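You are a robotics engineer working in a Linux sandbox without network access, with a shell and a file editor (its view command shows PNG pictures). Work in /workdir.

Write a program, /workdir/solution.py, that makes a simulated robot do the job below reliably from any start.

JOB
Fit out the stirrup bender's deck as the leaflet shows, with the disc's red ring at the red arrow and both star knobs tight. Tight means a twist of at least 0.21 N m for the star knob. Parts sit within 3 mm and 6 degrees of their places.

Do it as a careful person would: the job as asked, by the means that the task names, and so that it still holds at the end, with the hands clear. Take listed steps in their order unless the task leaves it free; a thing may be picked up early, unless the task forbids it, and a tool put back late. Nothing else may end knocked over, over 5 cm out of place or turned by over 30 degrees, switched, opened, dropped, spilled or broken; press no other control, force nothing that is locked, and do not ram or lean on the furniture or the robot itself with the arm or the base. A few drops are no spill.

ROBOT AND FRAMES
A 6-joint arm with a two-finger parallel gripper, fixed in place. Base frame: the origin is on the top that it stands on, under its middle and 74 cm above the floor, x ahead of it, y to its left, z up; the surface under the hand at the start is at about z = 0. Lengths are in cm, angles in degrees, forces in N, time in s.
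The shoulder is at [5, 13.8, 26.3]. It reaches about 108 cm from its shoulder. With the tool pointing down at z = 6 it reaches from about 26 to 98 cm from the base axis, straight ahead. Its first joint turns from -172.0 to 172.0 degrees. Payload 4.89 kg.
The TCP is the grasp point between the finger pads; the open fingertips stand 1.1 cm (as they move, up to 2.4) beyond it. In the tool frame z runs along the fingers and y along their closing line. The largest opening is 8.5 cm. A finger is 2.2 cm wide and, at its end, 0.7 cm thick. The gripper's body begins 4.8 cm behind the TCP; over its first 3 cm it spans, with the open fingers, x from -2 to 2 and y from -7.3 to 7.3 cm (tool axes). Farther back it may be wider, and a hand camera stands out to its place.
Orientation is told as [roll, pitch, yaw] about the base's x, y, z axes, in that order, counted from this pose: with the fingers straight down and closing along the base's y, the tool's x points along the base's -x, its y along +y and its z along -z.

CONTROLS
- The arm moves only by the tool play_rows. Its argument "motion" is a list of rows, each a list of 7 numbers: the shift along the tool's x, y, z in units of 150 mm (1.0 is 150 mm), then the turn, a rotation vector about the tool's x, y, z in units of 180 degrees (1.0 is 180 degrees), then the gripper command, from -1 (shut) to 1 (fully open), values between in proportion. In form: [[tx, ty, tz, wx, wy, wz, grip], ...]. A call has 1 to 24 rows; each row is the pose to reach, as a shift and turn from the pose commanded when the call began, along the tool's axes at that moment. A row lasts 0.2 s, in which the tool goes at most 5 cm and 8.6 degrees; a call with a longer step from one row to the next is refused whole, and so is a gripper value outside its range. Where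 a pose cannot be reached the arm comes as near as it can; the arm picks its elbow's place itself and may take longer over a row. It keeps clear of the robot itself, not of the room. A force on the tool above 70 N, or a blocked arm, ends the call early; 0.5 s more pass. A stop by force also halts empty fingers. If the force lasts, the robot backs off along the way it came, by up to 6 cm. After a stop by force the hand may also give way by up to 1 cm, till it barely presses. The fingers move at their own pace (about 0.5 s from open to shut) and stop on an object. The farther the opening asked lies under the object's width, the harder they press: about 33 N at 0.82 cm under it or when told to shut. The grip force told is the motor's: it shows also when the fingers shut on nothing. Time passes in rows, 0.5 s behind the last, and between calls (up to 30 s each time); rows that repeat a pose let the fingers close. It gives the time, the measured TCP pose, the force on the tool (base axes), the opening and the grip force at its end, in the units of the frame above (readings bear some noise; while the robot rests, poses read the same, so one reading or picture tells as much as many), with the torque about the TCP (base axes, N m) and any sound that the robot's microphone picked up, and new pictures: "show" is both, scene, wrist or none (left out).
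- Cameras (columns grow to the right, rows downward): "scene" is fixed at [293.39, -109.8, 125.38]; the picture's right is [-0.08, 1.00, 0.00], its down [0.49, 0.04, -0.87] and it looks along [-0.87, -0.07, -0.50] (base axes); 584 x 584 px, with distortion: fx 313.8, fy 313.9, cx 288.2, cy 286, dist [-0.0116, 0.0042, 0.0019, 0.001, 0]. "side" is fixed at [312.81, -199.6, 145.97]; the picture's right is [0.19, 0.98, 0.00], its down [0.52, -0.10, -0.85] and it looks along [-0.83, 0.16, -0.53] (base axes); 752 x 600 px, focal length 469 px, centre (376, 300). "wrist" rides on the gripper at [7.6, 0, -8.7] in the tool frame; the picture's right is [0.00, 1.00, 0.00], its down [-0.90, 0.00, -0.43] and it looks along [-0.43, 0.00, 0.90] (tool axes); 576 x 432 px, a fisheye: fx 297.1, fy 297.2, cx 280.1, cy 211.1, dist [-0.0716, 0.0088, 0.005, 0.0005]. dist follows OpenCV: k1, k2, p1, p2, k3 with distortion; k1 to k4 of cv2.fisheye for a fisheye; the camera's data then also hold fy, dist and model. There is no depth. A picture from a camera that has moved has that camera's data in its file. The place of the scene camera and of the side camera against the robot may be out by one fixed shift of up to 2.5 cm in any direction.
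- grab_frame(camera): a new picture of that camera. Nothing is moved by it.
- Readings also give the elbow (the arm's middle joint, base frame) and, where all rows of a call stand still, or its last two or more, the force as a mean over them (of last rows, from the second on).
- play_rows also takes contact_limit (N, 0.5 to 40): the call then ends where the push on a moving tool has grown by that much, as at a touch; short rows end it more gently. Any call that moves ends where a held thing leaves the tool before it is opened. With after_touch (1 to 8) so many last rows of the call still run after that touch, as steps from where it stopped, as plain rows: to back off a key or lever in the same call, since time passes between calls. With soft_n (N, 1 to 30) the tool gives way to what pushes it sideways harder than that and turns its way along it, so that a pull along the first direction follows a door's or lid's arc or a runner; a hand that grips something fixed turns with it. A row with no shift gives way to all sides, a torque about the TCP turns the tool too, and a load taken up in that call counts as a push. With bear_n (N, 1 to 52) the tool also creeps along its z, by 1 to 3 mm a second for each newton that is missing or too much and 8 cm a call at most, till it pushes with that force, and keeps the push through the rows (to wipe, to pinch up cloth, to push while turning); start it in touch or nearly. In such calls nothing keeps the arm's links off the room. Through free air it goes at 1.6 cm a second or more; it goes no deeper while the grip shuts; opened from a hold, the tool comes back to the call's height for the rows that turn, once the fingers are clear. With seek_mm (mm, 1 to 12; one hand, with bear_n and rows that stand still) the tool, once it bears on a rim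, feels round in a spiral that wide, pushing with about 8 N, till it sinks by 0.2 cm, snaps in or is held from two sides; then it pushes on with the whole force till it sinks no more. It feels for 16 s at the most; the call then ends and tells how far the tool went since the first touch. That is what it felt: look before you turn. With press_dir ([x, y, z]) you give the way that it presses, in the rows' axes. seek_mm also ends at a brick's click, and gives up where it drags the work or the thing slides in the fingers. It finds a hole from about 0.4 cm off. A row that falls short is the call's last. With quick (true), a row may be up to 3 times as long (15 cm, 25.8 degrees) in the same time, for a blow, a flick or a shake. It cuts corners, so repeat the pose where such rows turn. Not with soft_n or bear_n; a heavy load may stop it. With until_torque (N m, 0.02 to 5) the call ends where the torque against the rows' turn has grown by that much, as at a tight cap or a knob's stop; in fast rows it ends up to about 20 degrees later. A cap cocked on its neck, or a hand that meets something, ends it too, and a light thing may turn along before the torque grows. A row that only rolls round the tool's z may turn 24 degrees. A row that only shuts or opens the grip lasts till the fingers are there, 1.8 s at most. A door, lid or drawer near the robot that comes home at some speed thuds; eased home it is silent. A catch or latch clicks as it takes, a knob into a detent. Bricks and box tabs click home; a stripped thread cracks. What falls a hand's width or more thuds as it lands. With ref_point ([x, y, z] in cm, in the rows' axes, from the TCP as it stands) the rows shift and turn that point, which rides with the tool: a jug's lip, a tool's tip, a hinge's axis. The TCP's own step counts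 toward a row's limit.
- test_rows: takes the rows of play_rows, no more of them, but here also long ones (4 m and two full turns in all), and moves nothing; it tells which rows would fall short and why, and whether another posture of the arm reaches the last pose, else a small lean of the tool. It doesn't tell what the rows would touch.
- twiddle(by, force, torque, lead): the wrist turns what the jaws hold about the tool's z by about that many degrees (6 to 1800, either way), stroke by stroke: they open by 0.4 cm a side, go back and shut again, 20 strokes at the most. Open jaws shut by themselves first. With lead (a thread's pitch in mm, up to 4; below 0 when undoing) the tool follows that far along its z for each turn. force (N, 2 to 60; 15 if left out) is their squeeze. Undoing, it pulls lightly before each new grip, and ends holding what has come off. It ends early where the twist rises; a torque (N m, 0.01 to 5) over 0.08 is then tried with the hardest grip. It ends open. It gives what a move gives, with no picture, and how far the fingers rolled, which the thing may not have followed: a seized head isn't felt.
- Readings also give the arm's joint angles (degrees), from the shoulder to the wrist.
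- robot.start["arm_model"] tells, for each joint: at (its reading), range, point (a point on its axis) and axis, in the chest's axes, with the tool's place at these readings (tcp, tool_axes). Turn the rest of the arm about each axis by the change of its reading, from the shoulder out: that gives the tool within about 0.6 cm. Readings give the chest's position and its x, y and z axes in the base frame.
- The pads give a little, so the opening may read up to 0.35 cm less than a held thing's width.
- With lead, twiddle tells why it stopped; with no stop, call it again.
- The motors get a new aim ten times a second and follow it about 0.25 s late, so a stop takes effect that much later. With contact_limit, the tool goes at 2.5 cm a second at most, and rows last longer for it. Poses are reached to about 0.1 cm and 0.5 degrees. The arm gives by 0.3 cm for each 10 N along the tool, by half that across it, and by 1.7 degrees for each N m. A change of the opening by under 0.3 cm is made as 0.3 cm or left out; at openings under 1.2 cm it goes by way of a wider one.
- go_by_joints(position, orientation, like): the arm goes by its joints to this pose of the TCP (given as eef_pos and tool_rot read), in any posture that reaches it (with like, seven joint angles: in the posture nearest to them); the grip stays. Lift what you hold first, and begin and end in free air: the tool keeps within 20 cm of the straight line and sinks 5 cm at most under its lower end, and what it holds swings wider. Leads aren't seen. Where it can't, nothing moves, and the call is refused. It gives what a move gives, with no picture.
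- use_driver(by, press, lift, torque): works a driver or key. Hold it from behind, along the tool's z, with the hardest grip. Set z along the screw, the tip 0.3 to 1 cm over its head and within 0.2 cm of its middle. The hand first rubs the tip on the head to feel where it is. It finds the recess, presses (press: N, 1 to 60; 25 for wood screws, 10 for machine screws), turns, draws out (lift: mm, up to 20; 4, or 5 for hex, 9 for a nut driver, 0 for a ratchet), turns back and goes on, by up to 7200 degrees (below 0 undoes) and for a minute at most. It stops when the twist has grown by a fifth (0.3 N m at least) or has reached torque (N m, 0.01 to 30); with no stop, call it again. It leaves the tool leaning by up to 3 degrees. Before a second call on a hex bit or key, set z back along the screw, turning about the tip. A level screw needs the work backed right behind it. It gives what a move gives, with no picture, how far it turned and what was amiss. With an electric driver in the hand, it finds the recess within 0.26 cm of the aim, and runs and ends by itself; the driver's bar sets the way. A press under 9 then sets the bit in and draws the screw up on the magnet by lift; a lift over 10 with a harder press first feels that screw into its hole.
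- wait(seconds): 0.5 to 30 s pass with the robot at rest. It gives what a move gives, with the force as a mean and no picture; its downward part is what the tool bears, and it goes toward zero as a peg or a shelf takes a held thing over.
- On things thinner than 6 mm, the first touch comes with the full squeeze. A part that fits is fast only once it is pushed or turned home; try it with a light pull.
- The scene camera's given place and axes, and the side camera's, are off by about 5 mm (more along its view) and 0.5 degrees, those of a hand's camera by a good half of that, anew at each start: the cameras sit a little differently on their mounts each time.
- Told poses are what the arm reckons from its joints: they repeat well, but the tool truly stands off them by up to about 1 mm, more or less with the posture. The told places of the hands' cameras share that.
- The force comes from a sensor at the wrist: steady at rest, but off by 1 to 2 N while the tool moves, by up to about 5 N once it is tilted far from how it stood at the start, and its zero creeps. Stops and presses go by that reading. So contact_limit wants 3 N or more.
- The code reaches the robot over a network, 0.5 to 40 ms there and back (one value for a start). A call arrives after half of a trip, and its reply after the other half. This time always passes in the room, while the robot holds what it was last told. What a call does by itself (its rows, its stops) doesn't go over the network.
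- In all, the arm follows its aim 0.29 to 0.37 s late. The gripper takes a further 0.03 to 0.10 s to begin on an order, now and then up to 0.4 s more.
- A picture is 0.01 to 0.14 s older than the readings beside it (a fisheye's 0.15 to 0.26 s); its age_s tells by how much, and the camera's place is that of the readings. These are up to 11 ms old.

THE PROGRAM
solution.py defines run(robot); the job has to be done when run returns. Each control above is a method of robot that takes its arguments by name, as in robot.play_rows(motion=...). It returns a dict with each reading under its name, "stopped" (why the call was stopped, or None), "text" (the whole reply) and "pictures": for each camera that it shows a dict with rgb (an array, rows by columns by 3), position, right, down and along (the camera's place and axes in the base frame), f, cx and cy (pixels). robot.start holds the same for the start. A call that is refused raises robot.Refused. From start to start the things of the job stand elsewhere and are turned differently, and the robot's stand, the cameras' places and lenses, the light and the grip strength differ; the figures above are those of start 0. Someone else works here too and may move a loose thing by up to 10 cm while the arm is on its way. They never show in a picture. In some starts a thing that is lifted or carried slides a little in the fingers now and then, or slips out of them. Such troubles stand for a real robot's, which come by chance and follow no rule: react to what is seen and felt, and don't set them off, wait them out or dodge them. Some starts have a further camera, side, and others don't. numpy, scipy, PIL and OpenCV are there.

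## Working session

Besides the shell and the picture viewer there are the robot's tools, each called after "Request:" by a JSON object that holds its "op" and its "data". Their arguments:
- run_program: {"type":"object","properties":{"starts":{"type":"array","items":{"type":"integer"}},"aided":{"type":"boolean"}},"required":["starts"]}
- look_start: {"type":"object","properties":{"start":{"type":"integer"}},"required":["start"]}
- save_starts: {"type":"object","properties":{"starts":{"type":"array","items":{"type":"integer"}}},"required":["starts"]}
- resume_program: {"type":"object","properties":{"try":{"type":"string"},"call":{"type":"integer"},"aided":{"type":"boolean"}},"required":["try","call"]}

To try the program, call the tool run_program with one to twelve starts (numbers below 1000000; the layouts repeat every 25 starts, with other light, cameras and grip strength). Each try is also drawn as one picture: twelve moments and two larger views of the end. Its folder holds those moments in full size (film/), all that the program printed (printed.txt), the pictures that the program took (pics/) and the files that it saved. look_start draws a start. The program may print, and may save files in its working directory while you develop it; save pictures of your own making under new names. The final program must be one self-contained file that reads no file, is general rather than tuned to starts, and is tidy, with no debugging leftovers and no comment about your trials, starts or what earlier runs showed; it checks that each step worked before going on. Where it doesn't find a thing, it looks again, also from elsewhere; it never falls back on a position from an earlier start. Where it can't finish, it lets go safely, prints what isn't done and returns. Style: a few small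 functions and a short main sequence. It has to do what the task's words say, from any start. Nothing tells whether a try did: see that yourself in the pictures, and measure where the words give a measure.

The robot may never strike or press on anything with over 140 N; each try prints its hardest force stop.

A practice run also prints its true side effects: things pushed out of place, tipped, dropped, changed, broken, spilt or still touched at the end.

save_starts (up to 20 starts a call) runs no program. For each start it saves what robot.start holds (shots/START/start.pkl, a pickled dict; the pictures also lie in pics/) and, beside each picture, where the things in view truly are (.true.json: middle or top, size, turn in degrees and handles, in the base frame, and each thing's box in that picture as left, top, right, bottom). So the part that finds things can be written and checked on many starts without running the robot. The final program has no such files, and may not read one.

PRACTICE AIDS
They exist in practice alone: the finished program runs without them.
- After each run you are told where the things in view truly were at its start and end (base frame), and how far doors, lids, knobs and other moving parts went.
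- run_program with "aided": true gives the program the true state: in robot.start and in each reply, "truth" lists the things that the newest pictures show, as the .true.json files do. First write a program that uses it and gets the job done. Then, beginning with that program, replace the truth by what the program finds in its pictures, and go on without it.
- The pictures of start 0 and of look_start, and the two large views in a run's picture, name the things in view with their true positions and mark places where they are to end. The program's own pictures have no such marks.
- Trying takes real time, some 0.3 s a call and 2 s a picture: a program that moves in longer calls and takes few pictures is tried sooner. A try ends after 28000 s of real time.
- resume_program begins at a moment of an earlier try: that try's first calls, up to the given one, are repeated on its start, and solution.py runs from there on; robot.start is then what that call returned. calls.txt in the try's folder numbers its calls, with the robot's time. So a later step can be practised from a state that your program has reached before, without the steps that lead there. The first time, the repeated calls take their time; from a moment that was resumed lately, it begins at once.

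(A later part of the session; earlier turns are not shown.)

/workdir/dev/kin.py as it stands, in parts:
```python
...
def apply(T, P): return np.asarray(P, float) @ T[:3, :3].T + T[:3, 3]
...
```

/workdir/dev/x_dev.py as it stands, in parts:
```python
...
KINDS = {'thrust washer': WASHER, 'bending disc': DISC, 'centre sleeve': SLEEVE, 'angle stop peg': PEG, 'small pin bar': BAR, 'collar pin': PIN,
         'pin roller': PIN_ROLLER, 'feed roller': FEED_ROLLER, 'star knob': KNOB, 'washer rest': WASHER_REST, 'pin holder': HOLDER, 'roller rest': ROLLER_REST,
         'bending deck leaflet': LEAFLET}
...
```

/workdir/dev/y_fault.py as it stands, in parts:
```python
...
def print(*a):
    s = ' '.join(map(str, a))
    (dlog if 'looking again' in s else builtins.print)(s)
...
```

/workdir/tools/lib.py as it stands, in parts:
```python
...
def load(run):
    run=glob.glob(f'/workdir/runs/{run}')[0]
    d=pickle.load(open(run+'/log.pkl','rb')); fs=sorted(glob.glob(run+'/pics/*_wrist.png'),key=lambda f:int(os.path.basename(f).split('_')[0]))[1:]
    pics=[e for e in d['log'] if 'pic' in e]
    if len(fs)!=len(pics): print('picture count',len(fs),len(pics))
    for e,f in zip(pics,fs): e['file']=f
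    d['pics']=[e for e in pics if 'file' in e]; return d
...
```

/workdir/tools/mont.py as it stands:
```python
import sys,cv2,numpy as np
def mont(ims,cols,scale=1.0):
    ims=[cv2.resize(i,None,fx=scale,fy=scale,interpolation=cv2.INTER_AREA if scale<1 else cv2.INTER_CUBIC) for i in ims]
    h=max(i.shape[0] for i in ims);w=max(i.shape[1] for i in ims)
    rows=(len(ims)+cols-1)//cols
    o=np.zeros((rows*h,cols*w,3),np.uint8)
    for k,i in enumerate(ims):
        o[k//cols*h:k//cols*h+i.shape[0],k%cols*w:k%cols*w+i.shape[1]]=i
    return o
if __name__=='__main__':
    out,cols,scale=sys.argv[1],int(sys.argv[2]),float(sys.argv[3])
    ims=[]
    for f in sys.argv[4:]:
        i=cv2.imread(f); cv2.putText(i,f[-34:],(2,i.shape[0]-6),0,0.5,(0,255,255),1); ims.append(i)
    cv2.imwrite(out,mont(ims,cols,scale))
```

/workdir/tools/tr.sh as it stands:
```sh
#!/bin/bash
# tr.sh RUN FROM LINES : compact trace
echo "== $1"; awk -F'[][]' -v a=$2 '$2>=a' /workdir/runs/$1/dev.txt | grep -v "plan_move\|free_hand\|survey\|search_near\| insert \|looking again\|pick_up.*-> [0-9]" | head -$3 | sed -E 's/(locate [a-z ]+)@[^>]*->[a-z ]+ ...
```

Request:
{"op": "run_program", "data": {"starts": [312,313,314,315,316,317,318,319,320,321], "aided": true}}

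```text
start 312: the program ran to its end; ended at 1847 s after 1220 calls; force stops 0; side effects: none; picture: runs/041_start312/film.png
truly, at the start (base frame, cm): thrust washer middle [36.3, -30.2, 1.4], turned -109.0 degrees; bending disc middle [15.0, -29.7, 2.5], turned -16.0 degrees; centre sleeve middle [40.1, -42.4, 1.3], turned 155.0 degrees; angle stop peg middle [42.8, -58.8, 2.2], turned -144.0 degrees; small pin bar middle [42.5, -18.6, 0.8], turned -114.0 degrees; collar pin middle [18.3, -70.1, 2.4], turned -12.0 degrees; pin roller middle [48.0, -60.4, 1.3], turned 38.0 degrees; feed roller middle [40.3, -82.3, 1.8], turned -13.0 degrees; small pin bar middle [27.3, -6.7, 0.8], turned -48.0 degrees; collar pin middle [23.7, -76.0, 2.4], turned -130.0 degrees; pin roller middle [27.6, -68.1, 1.3], turned -156.0 degrees; feed roller middle [45.1, -83.4, 1.8], turned -13.0 degrees; star knob middle [13.2, -86.5, 1.1], turned 136.0 degrees; star knob middle [26.0, -96.3, 1.1], turned -3.0 degrees; washer rest middle [36.3, -30.2, 0.6], turned -109.0 degrees; bending deck leaflet middle [61.7, -58.1, 13.3], turned -92.0 degrees
truly, at the end (base frame, cm): bending disc middle [10.0, -42.2, 2.2], turned -20.0 degrees; small pin bar middle [42.5, -18.6, 0.8], turned -114.0 degrees; feed roller middle [40.3, -82.3, 1.8], turned -13.0 degrees; small pin bar middle [27.3, -6.7, 0.8], turned -48.0 degrees; washer rest middle [36.3, -30.2, 0.6], turned -108.0 degrees; pin holder middle [30.5, -81.0, 0.8], turned -90.0 degrees
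FAILED bending disc 1220 the bending disc could not be found
Stopped: the bending disc could not be found. Not fitted: bending disc, pin bar, pin bar, star knob, star knob, feed roller, feed roller, stop peg, centre sleeve, collar pin, collar pin, pin roller, pin roller
2018s 1220 calls
VERDICT [('bending disc', 21.42), ('pin bar', 31.74), ('pin bar', 45.65), ('star knob', 45.26), ('star knob', 32.57), ('feed roller', 43.94), ('feed roller', 19.49), ('stop peg', 10.21), ('centre sleeve', 17.79), ('collar pin', 17.47), ('collar pin', 24.65), ('pin roller', 15.26), ('pin roller', 22.47)] 0.02

start 313: the program ran to its end; ended at 2001 s after 1141 calls; force stops 0; side effects: dk roll1 on the floor; picture: runs/041_start313/film.png
truly, at the start (base frame, cm): thrust washer middle [52.3, 12.4, 1.4], turned -73.0 degrees; bending disc middle [33.2, -0.6, 2.5], turned 51.0 degrees; centre sleeve middle [61.7, 3.2, 1.3], turned 124.0 degrees; angle stop peg middle [73.9, -8.2, 2.2], turned -28.0 degrees; small pin bar middle [31.4, 16.6, 0.8], turned -37.0 degrees; collar pin middle [48.9, -26.7, 2.4], turned -74.0 degrees; pin roller middle [58.9, -53.7, 1.3], turned 178.0 degrees; feed roller middle [75.3, -21.9, 1.8], turned 44.0 degrees; small pin bar middle [12.3, 23.2, 0.8], turned 74.0 degrees; collar pin middle [65.1, -0.7, 2.4], turned -161.0 degrees; pin roller middle [81.1, -31.6, 1.3], turned 39.0 degrees; feed roller middle [78.8, -18.4, 1.8], turned 44.0 degrees; star knob middle [91.5, -20.8, 1.1], turned -27.0 degrees; star knob middle [78.9, -46.6, 1.1], turned 54.0 degrees; pin holder middle [71.8, -28.6, 0.8], turned -45.0 degrees; roller rest middle [77.0, -20.2, 1.0], turned -46.0 degrees
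truly, at the end (base frame, cm): bending disc middle [50.6, -11.7, 5.9], turned -45.0 degrees; centre sleeve middle [50.6, -11.7, 6.1], turned -94.0 degrees; angle stop peg middle [55.7, -7.4, 4.7], turned 88.0 degrees; small pin bar middle [55.9, -17.1, 3.8], turned -45.0 degrees; collar pin middle [42.8, -8.7, 5.9], turned -59.0 degrees; feed roller middle [60.3, -21.3, 3.6], turned 135.0 degrees; small pin bar middle [45.2, -6.3, 3.8], turned -45.0 degrees; collar pin middle [48.2, -14.0, 5.9], turned -131.0 degrees; pin roller middle [48.2, -14.0, 6.1], turned 101.0 degrees; feed roller middle [40.8, -2.0, 3.6], turned 135.0 degrees; star knob middle [60.3, -12.7, 5.7], turned -41.0 degrees; star knob middle [49.6, -1.9, 5.7], turned 64.0 degrees; pin holder middle [71.8, -28.6, 0.8], turned -45.0 degrees; roller rest middle [77.0, -20.2, 1.0], turned -46.0 degrees; washer rest middle [52.7, 12.1, 0.6], turned -72.0 degrees
FAILED pin roller 1132 the pin roller could not be found
Not seen in place: stop peg
2088s 1141 calls
VERDICT [('stop peg', 1.31)] 0.14

start 314: the program ran to its end; ended at 576 s after 398 calls; force stops 0; side effects: none; picture: runs/041_start314/film.png
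truly, at the start (base frame, cm): thrust washer middle [36.4, -13.8, 1.4], turned -82.0 degrees; bending disc middle [23.3, -20.5, 2.5], turned 16.0 degrees; centre sleeve middle [47.4, -6.2, 1.3], turned 113.0 degrees; angle stop peg middle [84.0, -57.5, 2.2], turned 23.0 degrees; small pin bar middle [29.9, -5.7, 0.8], turned -34.0 degrees; collar pin middle [69.9, -31.3, 2.4], turned -175.0 degrees; feed roller middle [78.0, -37.7, 1.8], turned 59.0 degrees; small pin bar middle [28.5, 20.0, 0.8], turned 50.0 degrees; collar pin middle [71.0, -50.8, 2.4], turned -112.0 degrees; pin roller middle [76.6, -24.2, 1.3], turned 110.0 degrees; feed roller middle [80.6, -33.4, 1.8], turned 59.0 degrees; star knob middle [85.5, -43.5, 1.1], turned 157.0 degrees; star knob middle [91.9, -38.1, 1.1], turned -123.0 degrees
truly, at the end (base frame, cm): thrust washer middle [41.4, -16.9, 0.2], turned -42.0 degrees; bending disc middle [23.3, -20.5, 2.5], turned 16.0 degrees; centre sleeve middle [47.4, -6.2, 1.3], turned 113.0 degrees; small pin bar middle [29.9, -5.7, 0.8], turned -34.0 degrees; collar pin middle [69.9, -31.3, 2.4], turned -175.0 degrees; pin roller middle [61.2, -17.0, 1.3], turned 23.0 degrees; feed roller middle [78.0, -37.7, 1.8], turned 59.0 degrees; small pin bar middle [28.5, 20.0, 0.8], turned 50.0 degrees; feed roller middle [80.6, -33.4, 1.8], turned 59.0 degrees; star knob middle [85.5, -43.5, 1.1], turned 157.0 degrees; star knob middle [91.9, -38.1, 1.1], turned -123.0 degrees; washer rest middle [36.3, -13.6, 0.6], turned -79.0 degrees; bending deck leaflet middle [70.0, 3.1, 13.3], turned -43.0 degrees; pin holder middle [71.8, -42.8, 0.8], turned -45.0 degrees; roller rest middle [79.2, -35.6, 1.0], turned -31.0 degrees
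FAILED thrust washer 398 the thrust washer could not be fitted
Stopped: the thrust washer could not be fitted. Not fitted: thrust washer, bending disc, pin bar, pin bar, star knob, star knob, feed roller, feed roller, stop peg, centre sleeve, collar pin, collar pin, pin roller, pin roller
735s 398 calls
VERDICT [('thrust washer', 13.22), ('bending disc', 28.03), ('pin bar', 21.55), ('pin bar', 36.66), ('star knob', 45.34), ('star knob', 30.46), ('feed roller', 42.88), ('feed roller', 17.94), ('stop peg', 99.0), ('centre sleeve', 20.54), ('collar pin', 22.11), ('collar pin', 28.49), ('pin roller', 17.79), ('pin roller', 19.8)] 0

start 315: the program ran to its end; ended at 1543 s after 711 calls; force stops 0; side effects: none; picture: runs/041_start315/film.png
truly, at the start (base frame, cm): thrust washer middle [19.3, 37.8, 1.4], turned 20.0 degrees; bending disc middle [23.6, 21.6, 2.5], turned 54.0 degrees; centre sleeve middle [33.9, 41.1, 1.3], turned 40.0 degrees; angle stop peg middle [61.2, 11.6, 2.2], turned 154.0 degrees; small pin bar middle [10.1, 47.6, 0.8], turned 161.0 degrees; collar pin middle [55.8, 46.8, 2.4], turned 122.0 degrees; pin roller middle [53.8, 11.7, 1.3], turned -72.0 degrees; feed roller middle [70.2, 41.1, 1.8], turned 83.0 degrees; small pin bar middle [26.5, 39.0, 0.8], turned 1.0 degrees; collar pin middle [88.4, 42.8, 2.4], turned -84.0 degrees; pin roller middle [49.2, 44.8, 1.3], turned 137.0 degrees; feed roller middle [70.8, 46.1, 1.8], turned 83.0 degrees; star knob middle [68.8, 8.2, 1.1], turned 171.0 degrees; star knob middle [84.7, 10.7, 1.1], turned 121.0 degrees; washer rest middle [19.3, 37.8, 0.6], turned 20.0 degrees; bending deck leaflet middle [42.1, 60.9, 13.3], turned 2.0 degrees
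truly, at the end (base frame, cm): bending disc middle [44.0, 27.5, 5.9], turned 0.0 degrees; centre sleeve middle [44.0, 27.5, 6.1], turned 32.0 degrees; angle stop peg middle [41.7, 40.6, 0.7], turned 12.0 degrees; small pin bar middle [36.4, 27.5, 3.8], turned -180.0 degrees; collar pin middle [44.0, 24.2, 5.9], turned -178.0 degrees; pin roller middle [44.0, 24.2, 6.1], turned 2.0 degrees; feed roller middle [57.7, 27.6, 3.6], turned 180.0 degrees; small pin bar middle [51.6, 27.5, 3.8], turned -180.0 degrees; collar pin middle [36.4, 24.3, 5.9], turned -64.0 degrees; pin roller middle [36.4, 24.3, 6.1], turned 152.0 degrees; feed roller middle [30.3, 27.6, 3.6], turned 0.0 degrees; star knob middle [36.4, 33.7, 5.7], turned -162.0 degrees; star knob middle [51.6, 33.7, 5.7], turned 141.0 degrees; pin holder middle [71.0, 30.5, 0.8], turned 0.0 degrees; roller rest middle [70.5, 43.6, 1.0], turned -7.0 degrees; washer rest middle [19.3, 37.8, 0.6], turned 20.0 degrees
Not seen in place: stop peg
1728s 711 calls
VERDICT [('stop peg', 7.53)] 0.17

start 316: the program ran to its end; ended at 5469 s after 2685 calls; force stops 1, the hardest at 87 N; side effects: none; picture: runs/041_start316/film.png
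truly, at the start (base frame, cm): thrust washer middle [26.3, 28.4, 1.4], turned -35.0 degrees; bending disc middle [38.1, 12.2, 2.5], turned 55.0 degrees; angle stop peg middle [94.6, 28.9, 2.2], turned -83.0 degrees; small pin bar middle [15.5, 27.6, 0.8], turned -36.0 degrees; collar pin middle [45.6, 40.7, 2.4], turned -80.0 degrees; pin roller middle [93.7, 20.3, 1.3], turned -29.0 degrees; feed roller middle [79.1, 39.5, 1.8], turned 98.0 degrees; small pin bar middle [24.4, 53.0, 0.8], turned 60.0 degrees; collar pin middle [102.1, 30.0, 2.4], turned 73.0 degrees; pin roller middle [88.9, 41.6, 1.3], turned -80.0 degrees; feed roller middle [78.4, 44.5, 1.8], turned 98.0 degrees; star knob middle [80.5, 2.0, 1.1], turned 36.0 degrees; star knob middle [87.3, 13.2, 1.1], turned 89.0 degrees; bending deck leaflet middle [57.5, 62.7, 13.3], turned 0.0 degrees; roller rest middle [78.8, 41.9, 1.0], turned 8.0 degrees; pin holder middle [81.0, 30.5, 0.8], turned 0.0 degrees
truly, at the end (base frame, cm): bending disc middle [54.0, 27.5, 5.9], turned -1.0 degrees; centre sleeve middle [54.0, 27.4, 6.1], turned 27.0 degrees; angle stop peg middle [74.5, 33.5, 0.7], turned 129.0 degrees; small pin bar middle [61.6, 27.5, 3.8], turned 1.0 degrees; collar pin middle [53.9, 24.1, 5.9], turned -11.0 degrees; pin roller middle [93.7, 20.3, 1.3], turned -29.0 degrees; feed roller middle [40.3, 27.5, 3.6], turned 180.0 degrees; small pin bar middle [46.4, 27.5, 3.8], turned 0.0 degrees; collar pin middle [66.5, 24.1, 0.7], turned -92.0 degrees; feed roller middle [58.1, 3.8, 1.0], turned 95.0 degrees; star knob middle [46.4, 33.7, 5.7], turned 60.0 degrees; star knob middle [61.6, 33.7, 5.7], turned 42.0 degrees; pin holder middle [82.0, 30.6, 0.8], turned -3.0 degrees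; roller rest middle [78.8, 41.9, 1.0], turned 8.0 degrees
FAILED stop peg 1239 the stop peg could not be found
FAILED feed roller 2243 the feed roller could not be fitted
FAILED collar pin 2685 the collar pin could not be fitted
Stopped: the collar pin could not be fitted. Not fitted: collar pin, pin roller, pin roller
5726s 2685 calls
VERDICT [('collar pin', 7.5), ('pin roller', 39.27), ('pin roller', 46.15)] 0.2

start 317: the program ran to its end; ended at 2946 s after 1676 calls; force stops 1, the hardest at 70 N; side effects: none; picture: runs/041_start317/film.png
truly, at the start (base frame, cm): thrust washer middle [17.6, 38.1, 1.4], turned 2.0 degrees; bending disc middle [34.1, 1.2, 2.5], turned -158.0 degrees; centre sleeve middle [26.1, 39.6, 1.3], turned -99.0 degrees; angle stop peg middle [72.4, 10.9, 2.2], turned 151.0 degrees; small pin bar middle [3.8, 14.5, 0.8], turned -99.0 degrees; collar pin middle [74.1, 34.4, 2.4], turned -48.0 degrees; pin roller middle [66.8, 5.2, 1.3], turned 110.0 degrees; feed roller middle [60.7, 34.2, 1.8], turned 74.0 degrees; small pin bar middle [2.9, 41.9, 0.8], turned 102.0 degrees; collar pin middle [40.9, 12.5, 2.4], turned 80.0 degrees; pin roller middle [61.3, 17.6, 1.3], turned -14.0 degrees; feed roller middle [62.1, 39.0, 1.8], turned 74.0 degrees; star knob middle [86.8, 23.5, 1.1], turned 137.0 degrees; bending deck leaflet middle [39.3, 54.0, 13.3], turned 1.0 degrees; roller rest middle [61.4, 36.6, 1.0], turned -16.0 degrees; pin holder middle [66.0, 25.5, 0.8], turned 0.0 degrees
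truly, at the end (base frame, cm): bending disc middle [39.0, 22.5, 5.9], turned 0.0 degrees; centre sleeve middle [39.0, 22.5, 6.1], turned -128.0 degrees; angle stop peg middle [39.0, 28.9, 3.7], turned -29.0 degrees; small pin bar middle [31.4, 22.5, 3.8], turned 180.0 degrees; collar pin middle [31.4, 19.2, 5.9], turned -176.0 degrees; pin roller middle [39.1, 19.2, 6.1], turned -157.0 degrees; feed roller middle [52.7, 22.5, 3.6], turned -180.0 degrees; small pin bar middle [46.6, 22.5, 3.8], turned 180.0 degrees; collar pin middle [39.0, 19.2, 5.9], turned 30.0 degrees; pin roller middle [31.4, 19.2, 6.1], turned 29.0 degrees; feed roller middle [25.4, 22.5, 3.6], turned 0.0 degrees; star knob middle [46.6, 28.7, 5.7], turned 135.0 degrees; star knob middle [31.4, 28.7, 5.7], turned 144.0 degrees; pin holder middle [66.0, 25.5, 0.8], turned 0.0 degrees; roller rest middle [61.4, 36.6, 1.0], turned -16.0 degrees; bending deck leaflet middle [39.3, 54.0, 13.3], turned 1.0 degrees
The deck is fitted out and both knobs are tight.
3148s 1676 calls
VERDICT ok 0.11

start 318: the program ran to its end; ended at 2245 s after 1087 calls; force stops 0; side effects: none; picture: runs/041_start318/film.png
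truly, at the start (base frame, cm): thrust washer middle [33.0, 11.8, 1.4], turned -50.0 degrees; bending disc middle [26.3, -15.8, 2.5], turned -116.0 degrees; centre sleeve middle [44.7, 11.8, 1.3], turned 116.0 degrees; angle stop peg middle [51.7, -24.9, 2.2], turned -173.0 degrees; small pin bar middle [10.9, 20.6, 0.8], turned -13.0 degrees; collar pin middle [61.9, -1.6, 2.4], turned 159.0 degrees; pin roller middle [38.0, -17.7, 1.3], turned 23.0 degrees; feed roller middle [67.9, -12.3, 1.8], turned 41.0 degrees; small pin bar middle [27.1, 42.5, 0.8], turned 97.0 degrees; collar pin middle [50.9, -28.8, 2.4], turned -142.0 degrees; pin roller middle [59.1, -6.8, 1.3], turned 31.0 degrees; feed roller middle [71.6, -9.0, 1.8], turned 41.0 degrees; star knob middle [64.3, -35.0, 1.1], turned 57.0 degrees; bending deck leaflet middle [66.3, 16.6, 13.3], turned -46.0 degrees; washer rest middle [33.0, 11.8, 0.6], turned -50.0 degrees
truly, at the end (base frame, cm): bending disc middle [43.5, -4.6, 5.9], turned -47.0 degrees; centre sleeve middle [43.5, -4.6, 6.1], turned -45.0 degrees; angle stop peg middle [48.0, -0.1, 3.7], turned -100.0 degrees; small pin bar middle [48.8, -10.0, 3.8], turned -45.0 degrees; collar pin middle [41.1, -6.9, 5.9], turned -136.0 degrees; pin roller middle [41.2, -6.9, 6.1], turned 105.0 degrees; feed roller middle [33.8, 5.2, 3.6], turned 135.0 degrees; small pin bar middle [38.1, 0.8, 3.8], turned 135.0 degrees; collar pin middle [35.8, -1.6, 5.9], turned -126.0 degrees; pin roller middle [35.8, -1.6, 6.1], turned 99.0 degrees; feed roller middle [53.1, -14.3, 3.6], turned 135.0 degrees; star knob middle [42.5, 5.2, 5.7], turned -62.0 degrees; star knob middle [53.2, -5.6, 5.7], turned 57.0 degrees; pin holder middle [64.7, -21.6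, 0.8], turned -45.0 degrees; roller rest middle [70.5, -11.3, 1.0], turned -49.0 degrees; washer rest middle [33.0, 11.8, 0.6], turned -50.0 degrees
The deck is fitted out and both knobs are tight.
2636s 1087 calls
VERDICT ok 0.18

start 319: the program ran to its end; ended at 5794 s after 2885 calls; force stops 0; side effects: none; picture: runs/041_start319/film.png
truly, at the start (base frame, cm): thrust washer middle [23.9, 42.0, 1.4], turned -23.0 degrees; bending disc middle [19.5, 17.4, 2.5], turned 79.0 degrees; centre sleeve middle [29.8, 18.1, 1.3], turned 96.0 degrees; angle stop peg middle [80.9, 19.2, 2.2], turned -130.0 degrees; small pin bar middle [-4.5, 44.6, 0.8], turned -128.0 degrees; collar pin middle [49.1, 40.9, 2.4], turned 21.0 degrees; pin roller middle [53.8, 8.0, 1.3], turned 107.0 degrees; feed roller middle [60.1, 38.7, 1.8], turned 112.0 degrees; small pin bar middle [10.5, 32.8, 0.8], turned -121.0 degrees; collar pin middle [35.0, 48.1, 2.4], turned -87.0 degrees; pin roller middle [41.8, 13.3, 1.3], turned 108.0 degrees; feed roller middle [58.2, 43.3, 1.8], turned 112.0 degrees; star knob middle [71.1, 13.4, 1.1], turned -114.0 degrees; star knob middle [73.4, 19.7, 1.1], turned -180.0 degrees
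truly, at the end (base frame, cm): bending disc middle [44.0, 27.6, 5.9], turned 0.0 degrees; centre sleeve middle [44.0, 27.6, 6.1], turned 169.0 degrees; angle stop peg middle [44.0, 33.9, 3.7], turned 63.0 degrees; small pin bar middle [36.4, 27.6, 3.8], turned -180.0 degrees; collar pin middle [44.0, 24.2, 5.9], turned -8.0 degrees; pin roller middle [53.8, 8.0, 1.3], turned 107.0 degrees; feed roller middle [30.3, 27.6, 3.6], turned 180.0 degrees; small pin bar middle [51.6, 27.5, 3.8], turned 180.0 degrees; collar pin middle [35.6, 51.3, 0.7], turned -82.0 degrees; pin roller middle [41.8, 13.3, 1.3], turned 108.0 degrees; feed roller middle [57.7, 27.6, 3.6], turned 180.0 degrees; star knob middle [36.4, 33.7, 5.7], turned -149.0 degrees; star knob middle [51.6, 33.7, 5.7], turned -163.0 degrees; pin holder middle [71.0, 30.5, 0.8], turned 0.0 degrees; roller rest middle [59.2, 41.0, 1.0], turned 22.0 degrees; bending deck leaflet middle [47.1, 61.6, 13.3], turned -2.0 degrees
FAILED collar pin 2885 the collar pin could not be fitted
Stopped: the collar pin could not be fitted. Not fitted: collar pin, pin roller, pin roller
6025s 2885 calls
VERDICT [('collar pin', 7.63), ('pin roller', 12.17), ('pin roller', 13.16)] 0.13

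start 320: the program ran to its end; ended at 2416 s after 1377 calls; force stops 0; side effects: none; picture: runs/041_start320/film.png
truly, at the start (base frame, cm): bending disc middle [8.6, 18.3, 2.5], turned 58.0 degrees; centre sleeve middle [47.2, 39.6, 1.3], turned -148.0 degrees; angle stop peg middle [67.9, 21.7, 2.2], turned -17.0 degrees; small pin bar middle [12.3, 45.3, 0.8], turned -65.0 degrees; collar pin middle [34.8, 9.8, 2.4], turned 84.0 degrees; pin roller middle [42.6, 10.4, 1.3], turned 46.0 degrees; feed roller middle [60.2, 40.9, 1.8], turned 107.0 degrees; small pin bar middle [-15.2, 42.4, 0.8], turned 114.0 degrees; collar pin middle [50.9, 25.9, 2.4], turned 37.0 degrees; pin roller middle [49.2, 46.1, 1.3], turned 25.0 degrees; feed roller middle [58.7, 45.6, 1.8], turned 107.0 degrees; star knob middle [51.5, 19.1, 1.1], turned 128.0 degrees; star knob middle [77.5, 21.0, 1.1], turned -52.0 degrees
truly, at the end (base frame, cm): bending disc middle [34.0, 27.5, 5.9], turned 0.0 degrees; centre sleeve middle [34.0, 27.5, 6.1], turned -133.0 degrees; angle stop peg middle [30.2, 51.2, 0.7], turned 93.0 degrees; small pin bar middle [41.6, 27.5, 3.8], turned 180.0 degrees; collar pin middle [26.4, 24.2, 5.9], turned 128.0 degrees; pin roller middle [34.0, 24.2, 6.1], turned 2.0 degrees; feed roller middle [47.7, 27.4, 3.6], turned -180.0 degrees; small pin bar middle [26.4, 27.5, 3.8], turned -180.0 degrees; collar pin middle [34.0, 24.2, 5.9], turned 103.0 degrees; pin roller middle [26.3, 24.2, 6.1], turned 41.0 degrees; feed roller middle [20.3, 27.4, 3.6], turned 180.0 degrees; star knob middle [26.4, 33.7, 5.7], turned 164.0 degrees; star knob middle [41.6, 33.7, 5.7], turned -45.0 degrees; pin holder middle [61.0, 30.5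, 0.8], turned 0.0 degrees; roller rest middle [59.5, 43.2, 1.0], turned 17.0 degrees; washer rest middle [10.6, 34.1, 0.6], turned 3.0 degrees
FAILED stop peg 1000 the stop peg could not be fitted
The deck is fitted out and both knobs are tight.
2367s 1377 calls
VERDICT ok 0.18

start 321: the program ran to its end; ended at 3809 s after 1960 calls; force stops 0; side effects: dk roll1 on the floor; picture: runs/041_start321/film.png
truly, at the start (base frame, cm): thrust washer middle [25.5, 22.8, 1.4], turned 23.0 degrees; bending disc middle [36.3, 5.6, 2.5], turned 59.0 degrees; centre sleeve middle [16.6, 50.5, 1.3], turned -110.0 degrees; angle stop peg middle [66.3, 23.5, 2.2], turned 9.0 degrees; small pin bar middle [15.3, 29.8, 0.8], turned 3.0 degrees; collar pin middle [42.3, 47.3, 2.4], turned 123.0 degrees; pin roller middle [86.7, 27.5, 1.3], turned -29.0 degrees; feed roller middle [57.4, 39.9, 1.8], turned 62.0 degrees; small pin bar middle [1.3, 24.7, 0.8], turned 15.0 degrees; collar pin middle [69.6, 36.1, 2.4], turned 102.0 degrees; feed roller middle [59.8, 44.3, 1.8], turned 62.0 degrees; star knob middle [72.4, 19.9, 1.1], turned 134.0 degrees; star knob middle [85.1, 35.7, 1.1], turned -101.0 degrees; washer rest middle [25.5, 22.8, 0.6], turned 23.0 degrees; bending deck leaflet middle [45.5, 60.8, 13.3], turned 3.0 degrees
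truly, at the end (base frame, cm): bending disc middle [44.0, 27.5, 5.9], turned 0.0 degrees; centre sleeve middle [44.0, 27.4, 6.1], turned -151.0 degrees; angle stop peg middle [44.0, 33.9, 3.7], turned 79.0 degrees; small pin bar middle [51.6, 27.5, 3.8], turned 180.0 degrees; collar pin middle [44.0, 24.2, 5.9], turned 10.0 degrees; feed roller middle [57.7, 27.5, 3.6], turned 0.0 degrees; small pin bar middle [36.4, 27.5, 3.8], turned 0.0 degrees; collar pin middle [36.4, 24.2, 5.9], turned -39.0 degrees; pin roller middle [44.0, 24.2, 6.1], turned -129.0 degrees; feed roller middle [30.3, 27.6, 3.6], turned 180.0 degrees; star knob middle [51.6, 33.7, 5.7], turned 118.0 degrees; star knob middle [36.4, 33.7, 5.7], turned -2.0 degrees; pin holder middle [71.0, 30.5, 0.8], turned 0.0 degrees; roller rest middle [58.2, 41.9, 1.0], turned 16.0 degrees; washer rest middle [25.5, 22.8, 0.6], turned 23.0 degrees; bending deck leaflet middle [45.5, 60.8, 13.3], turned 3.0 degrees
FAILED pin roller 1950 the pin roller could not be found
The deck is fitted out and both knobs are tight.
4010s 1960 calls
VERDICT ok 0.13
```

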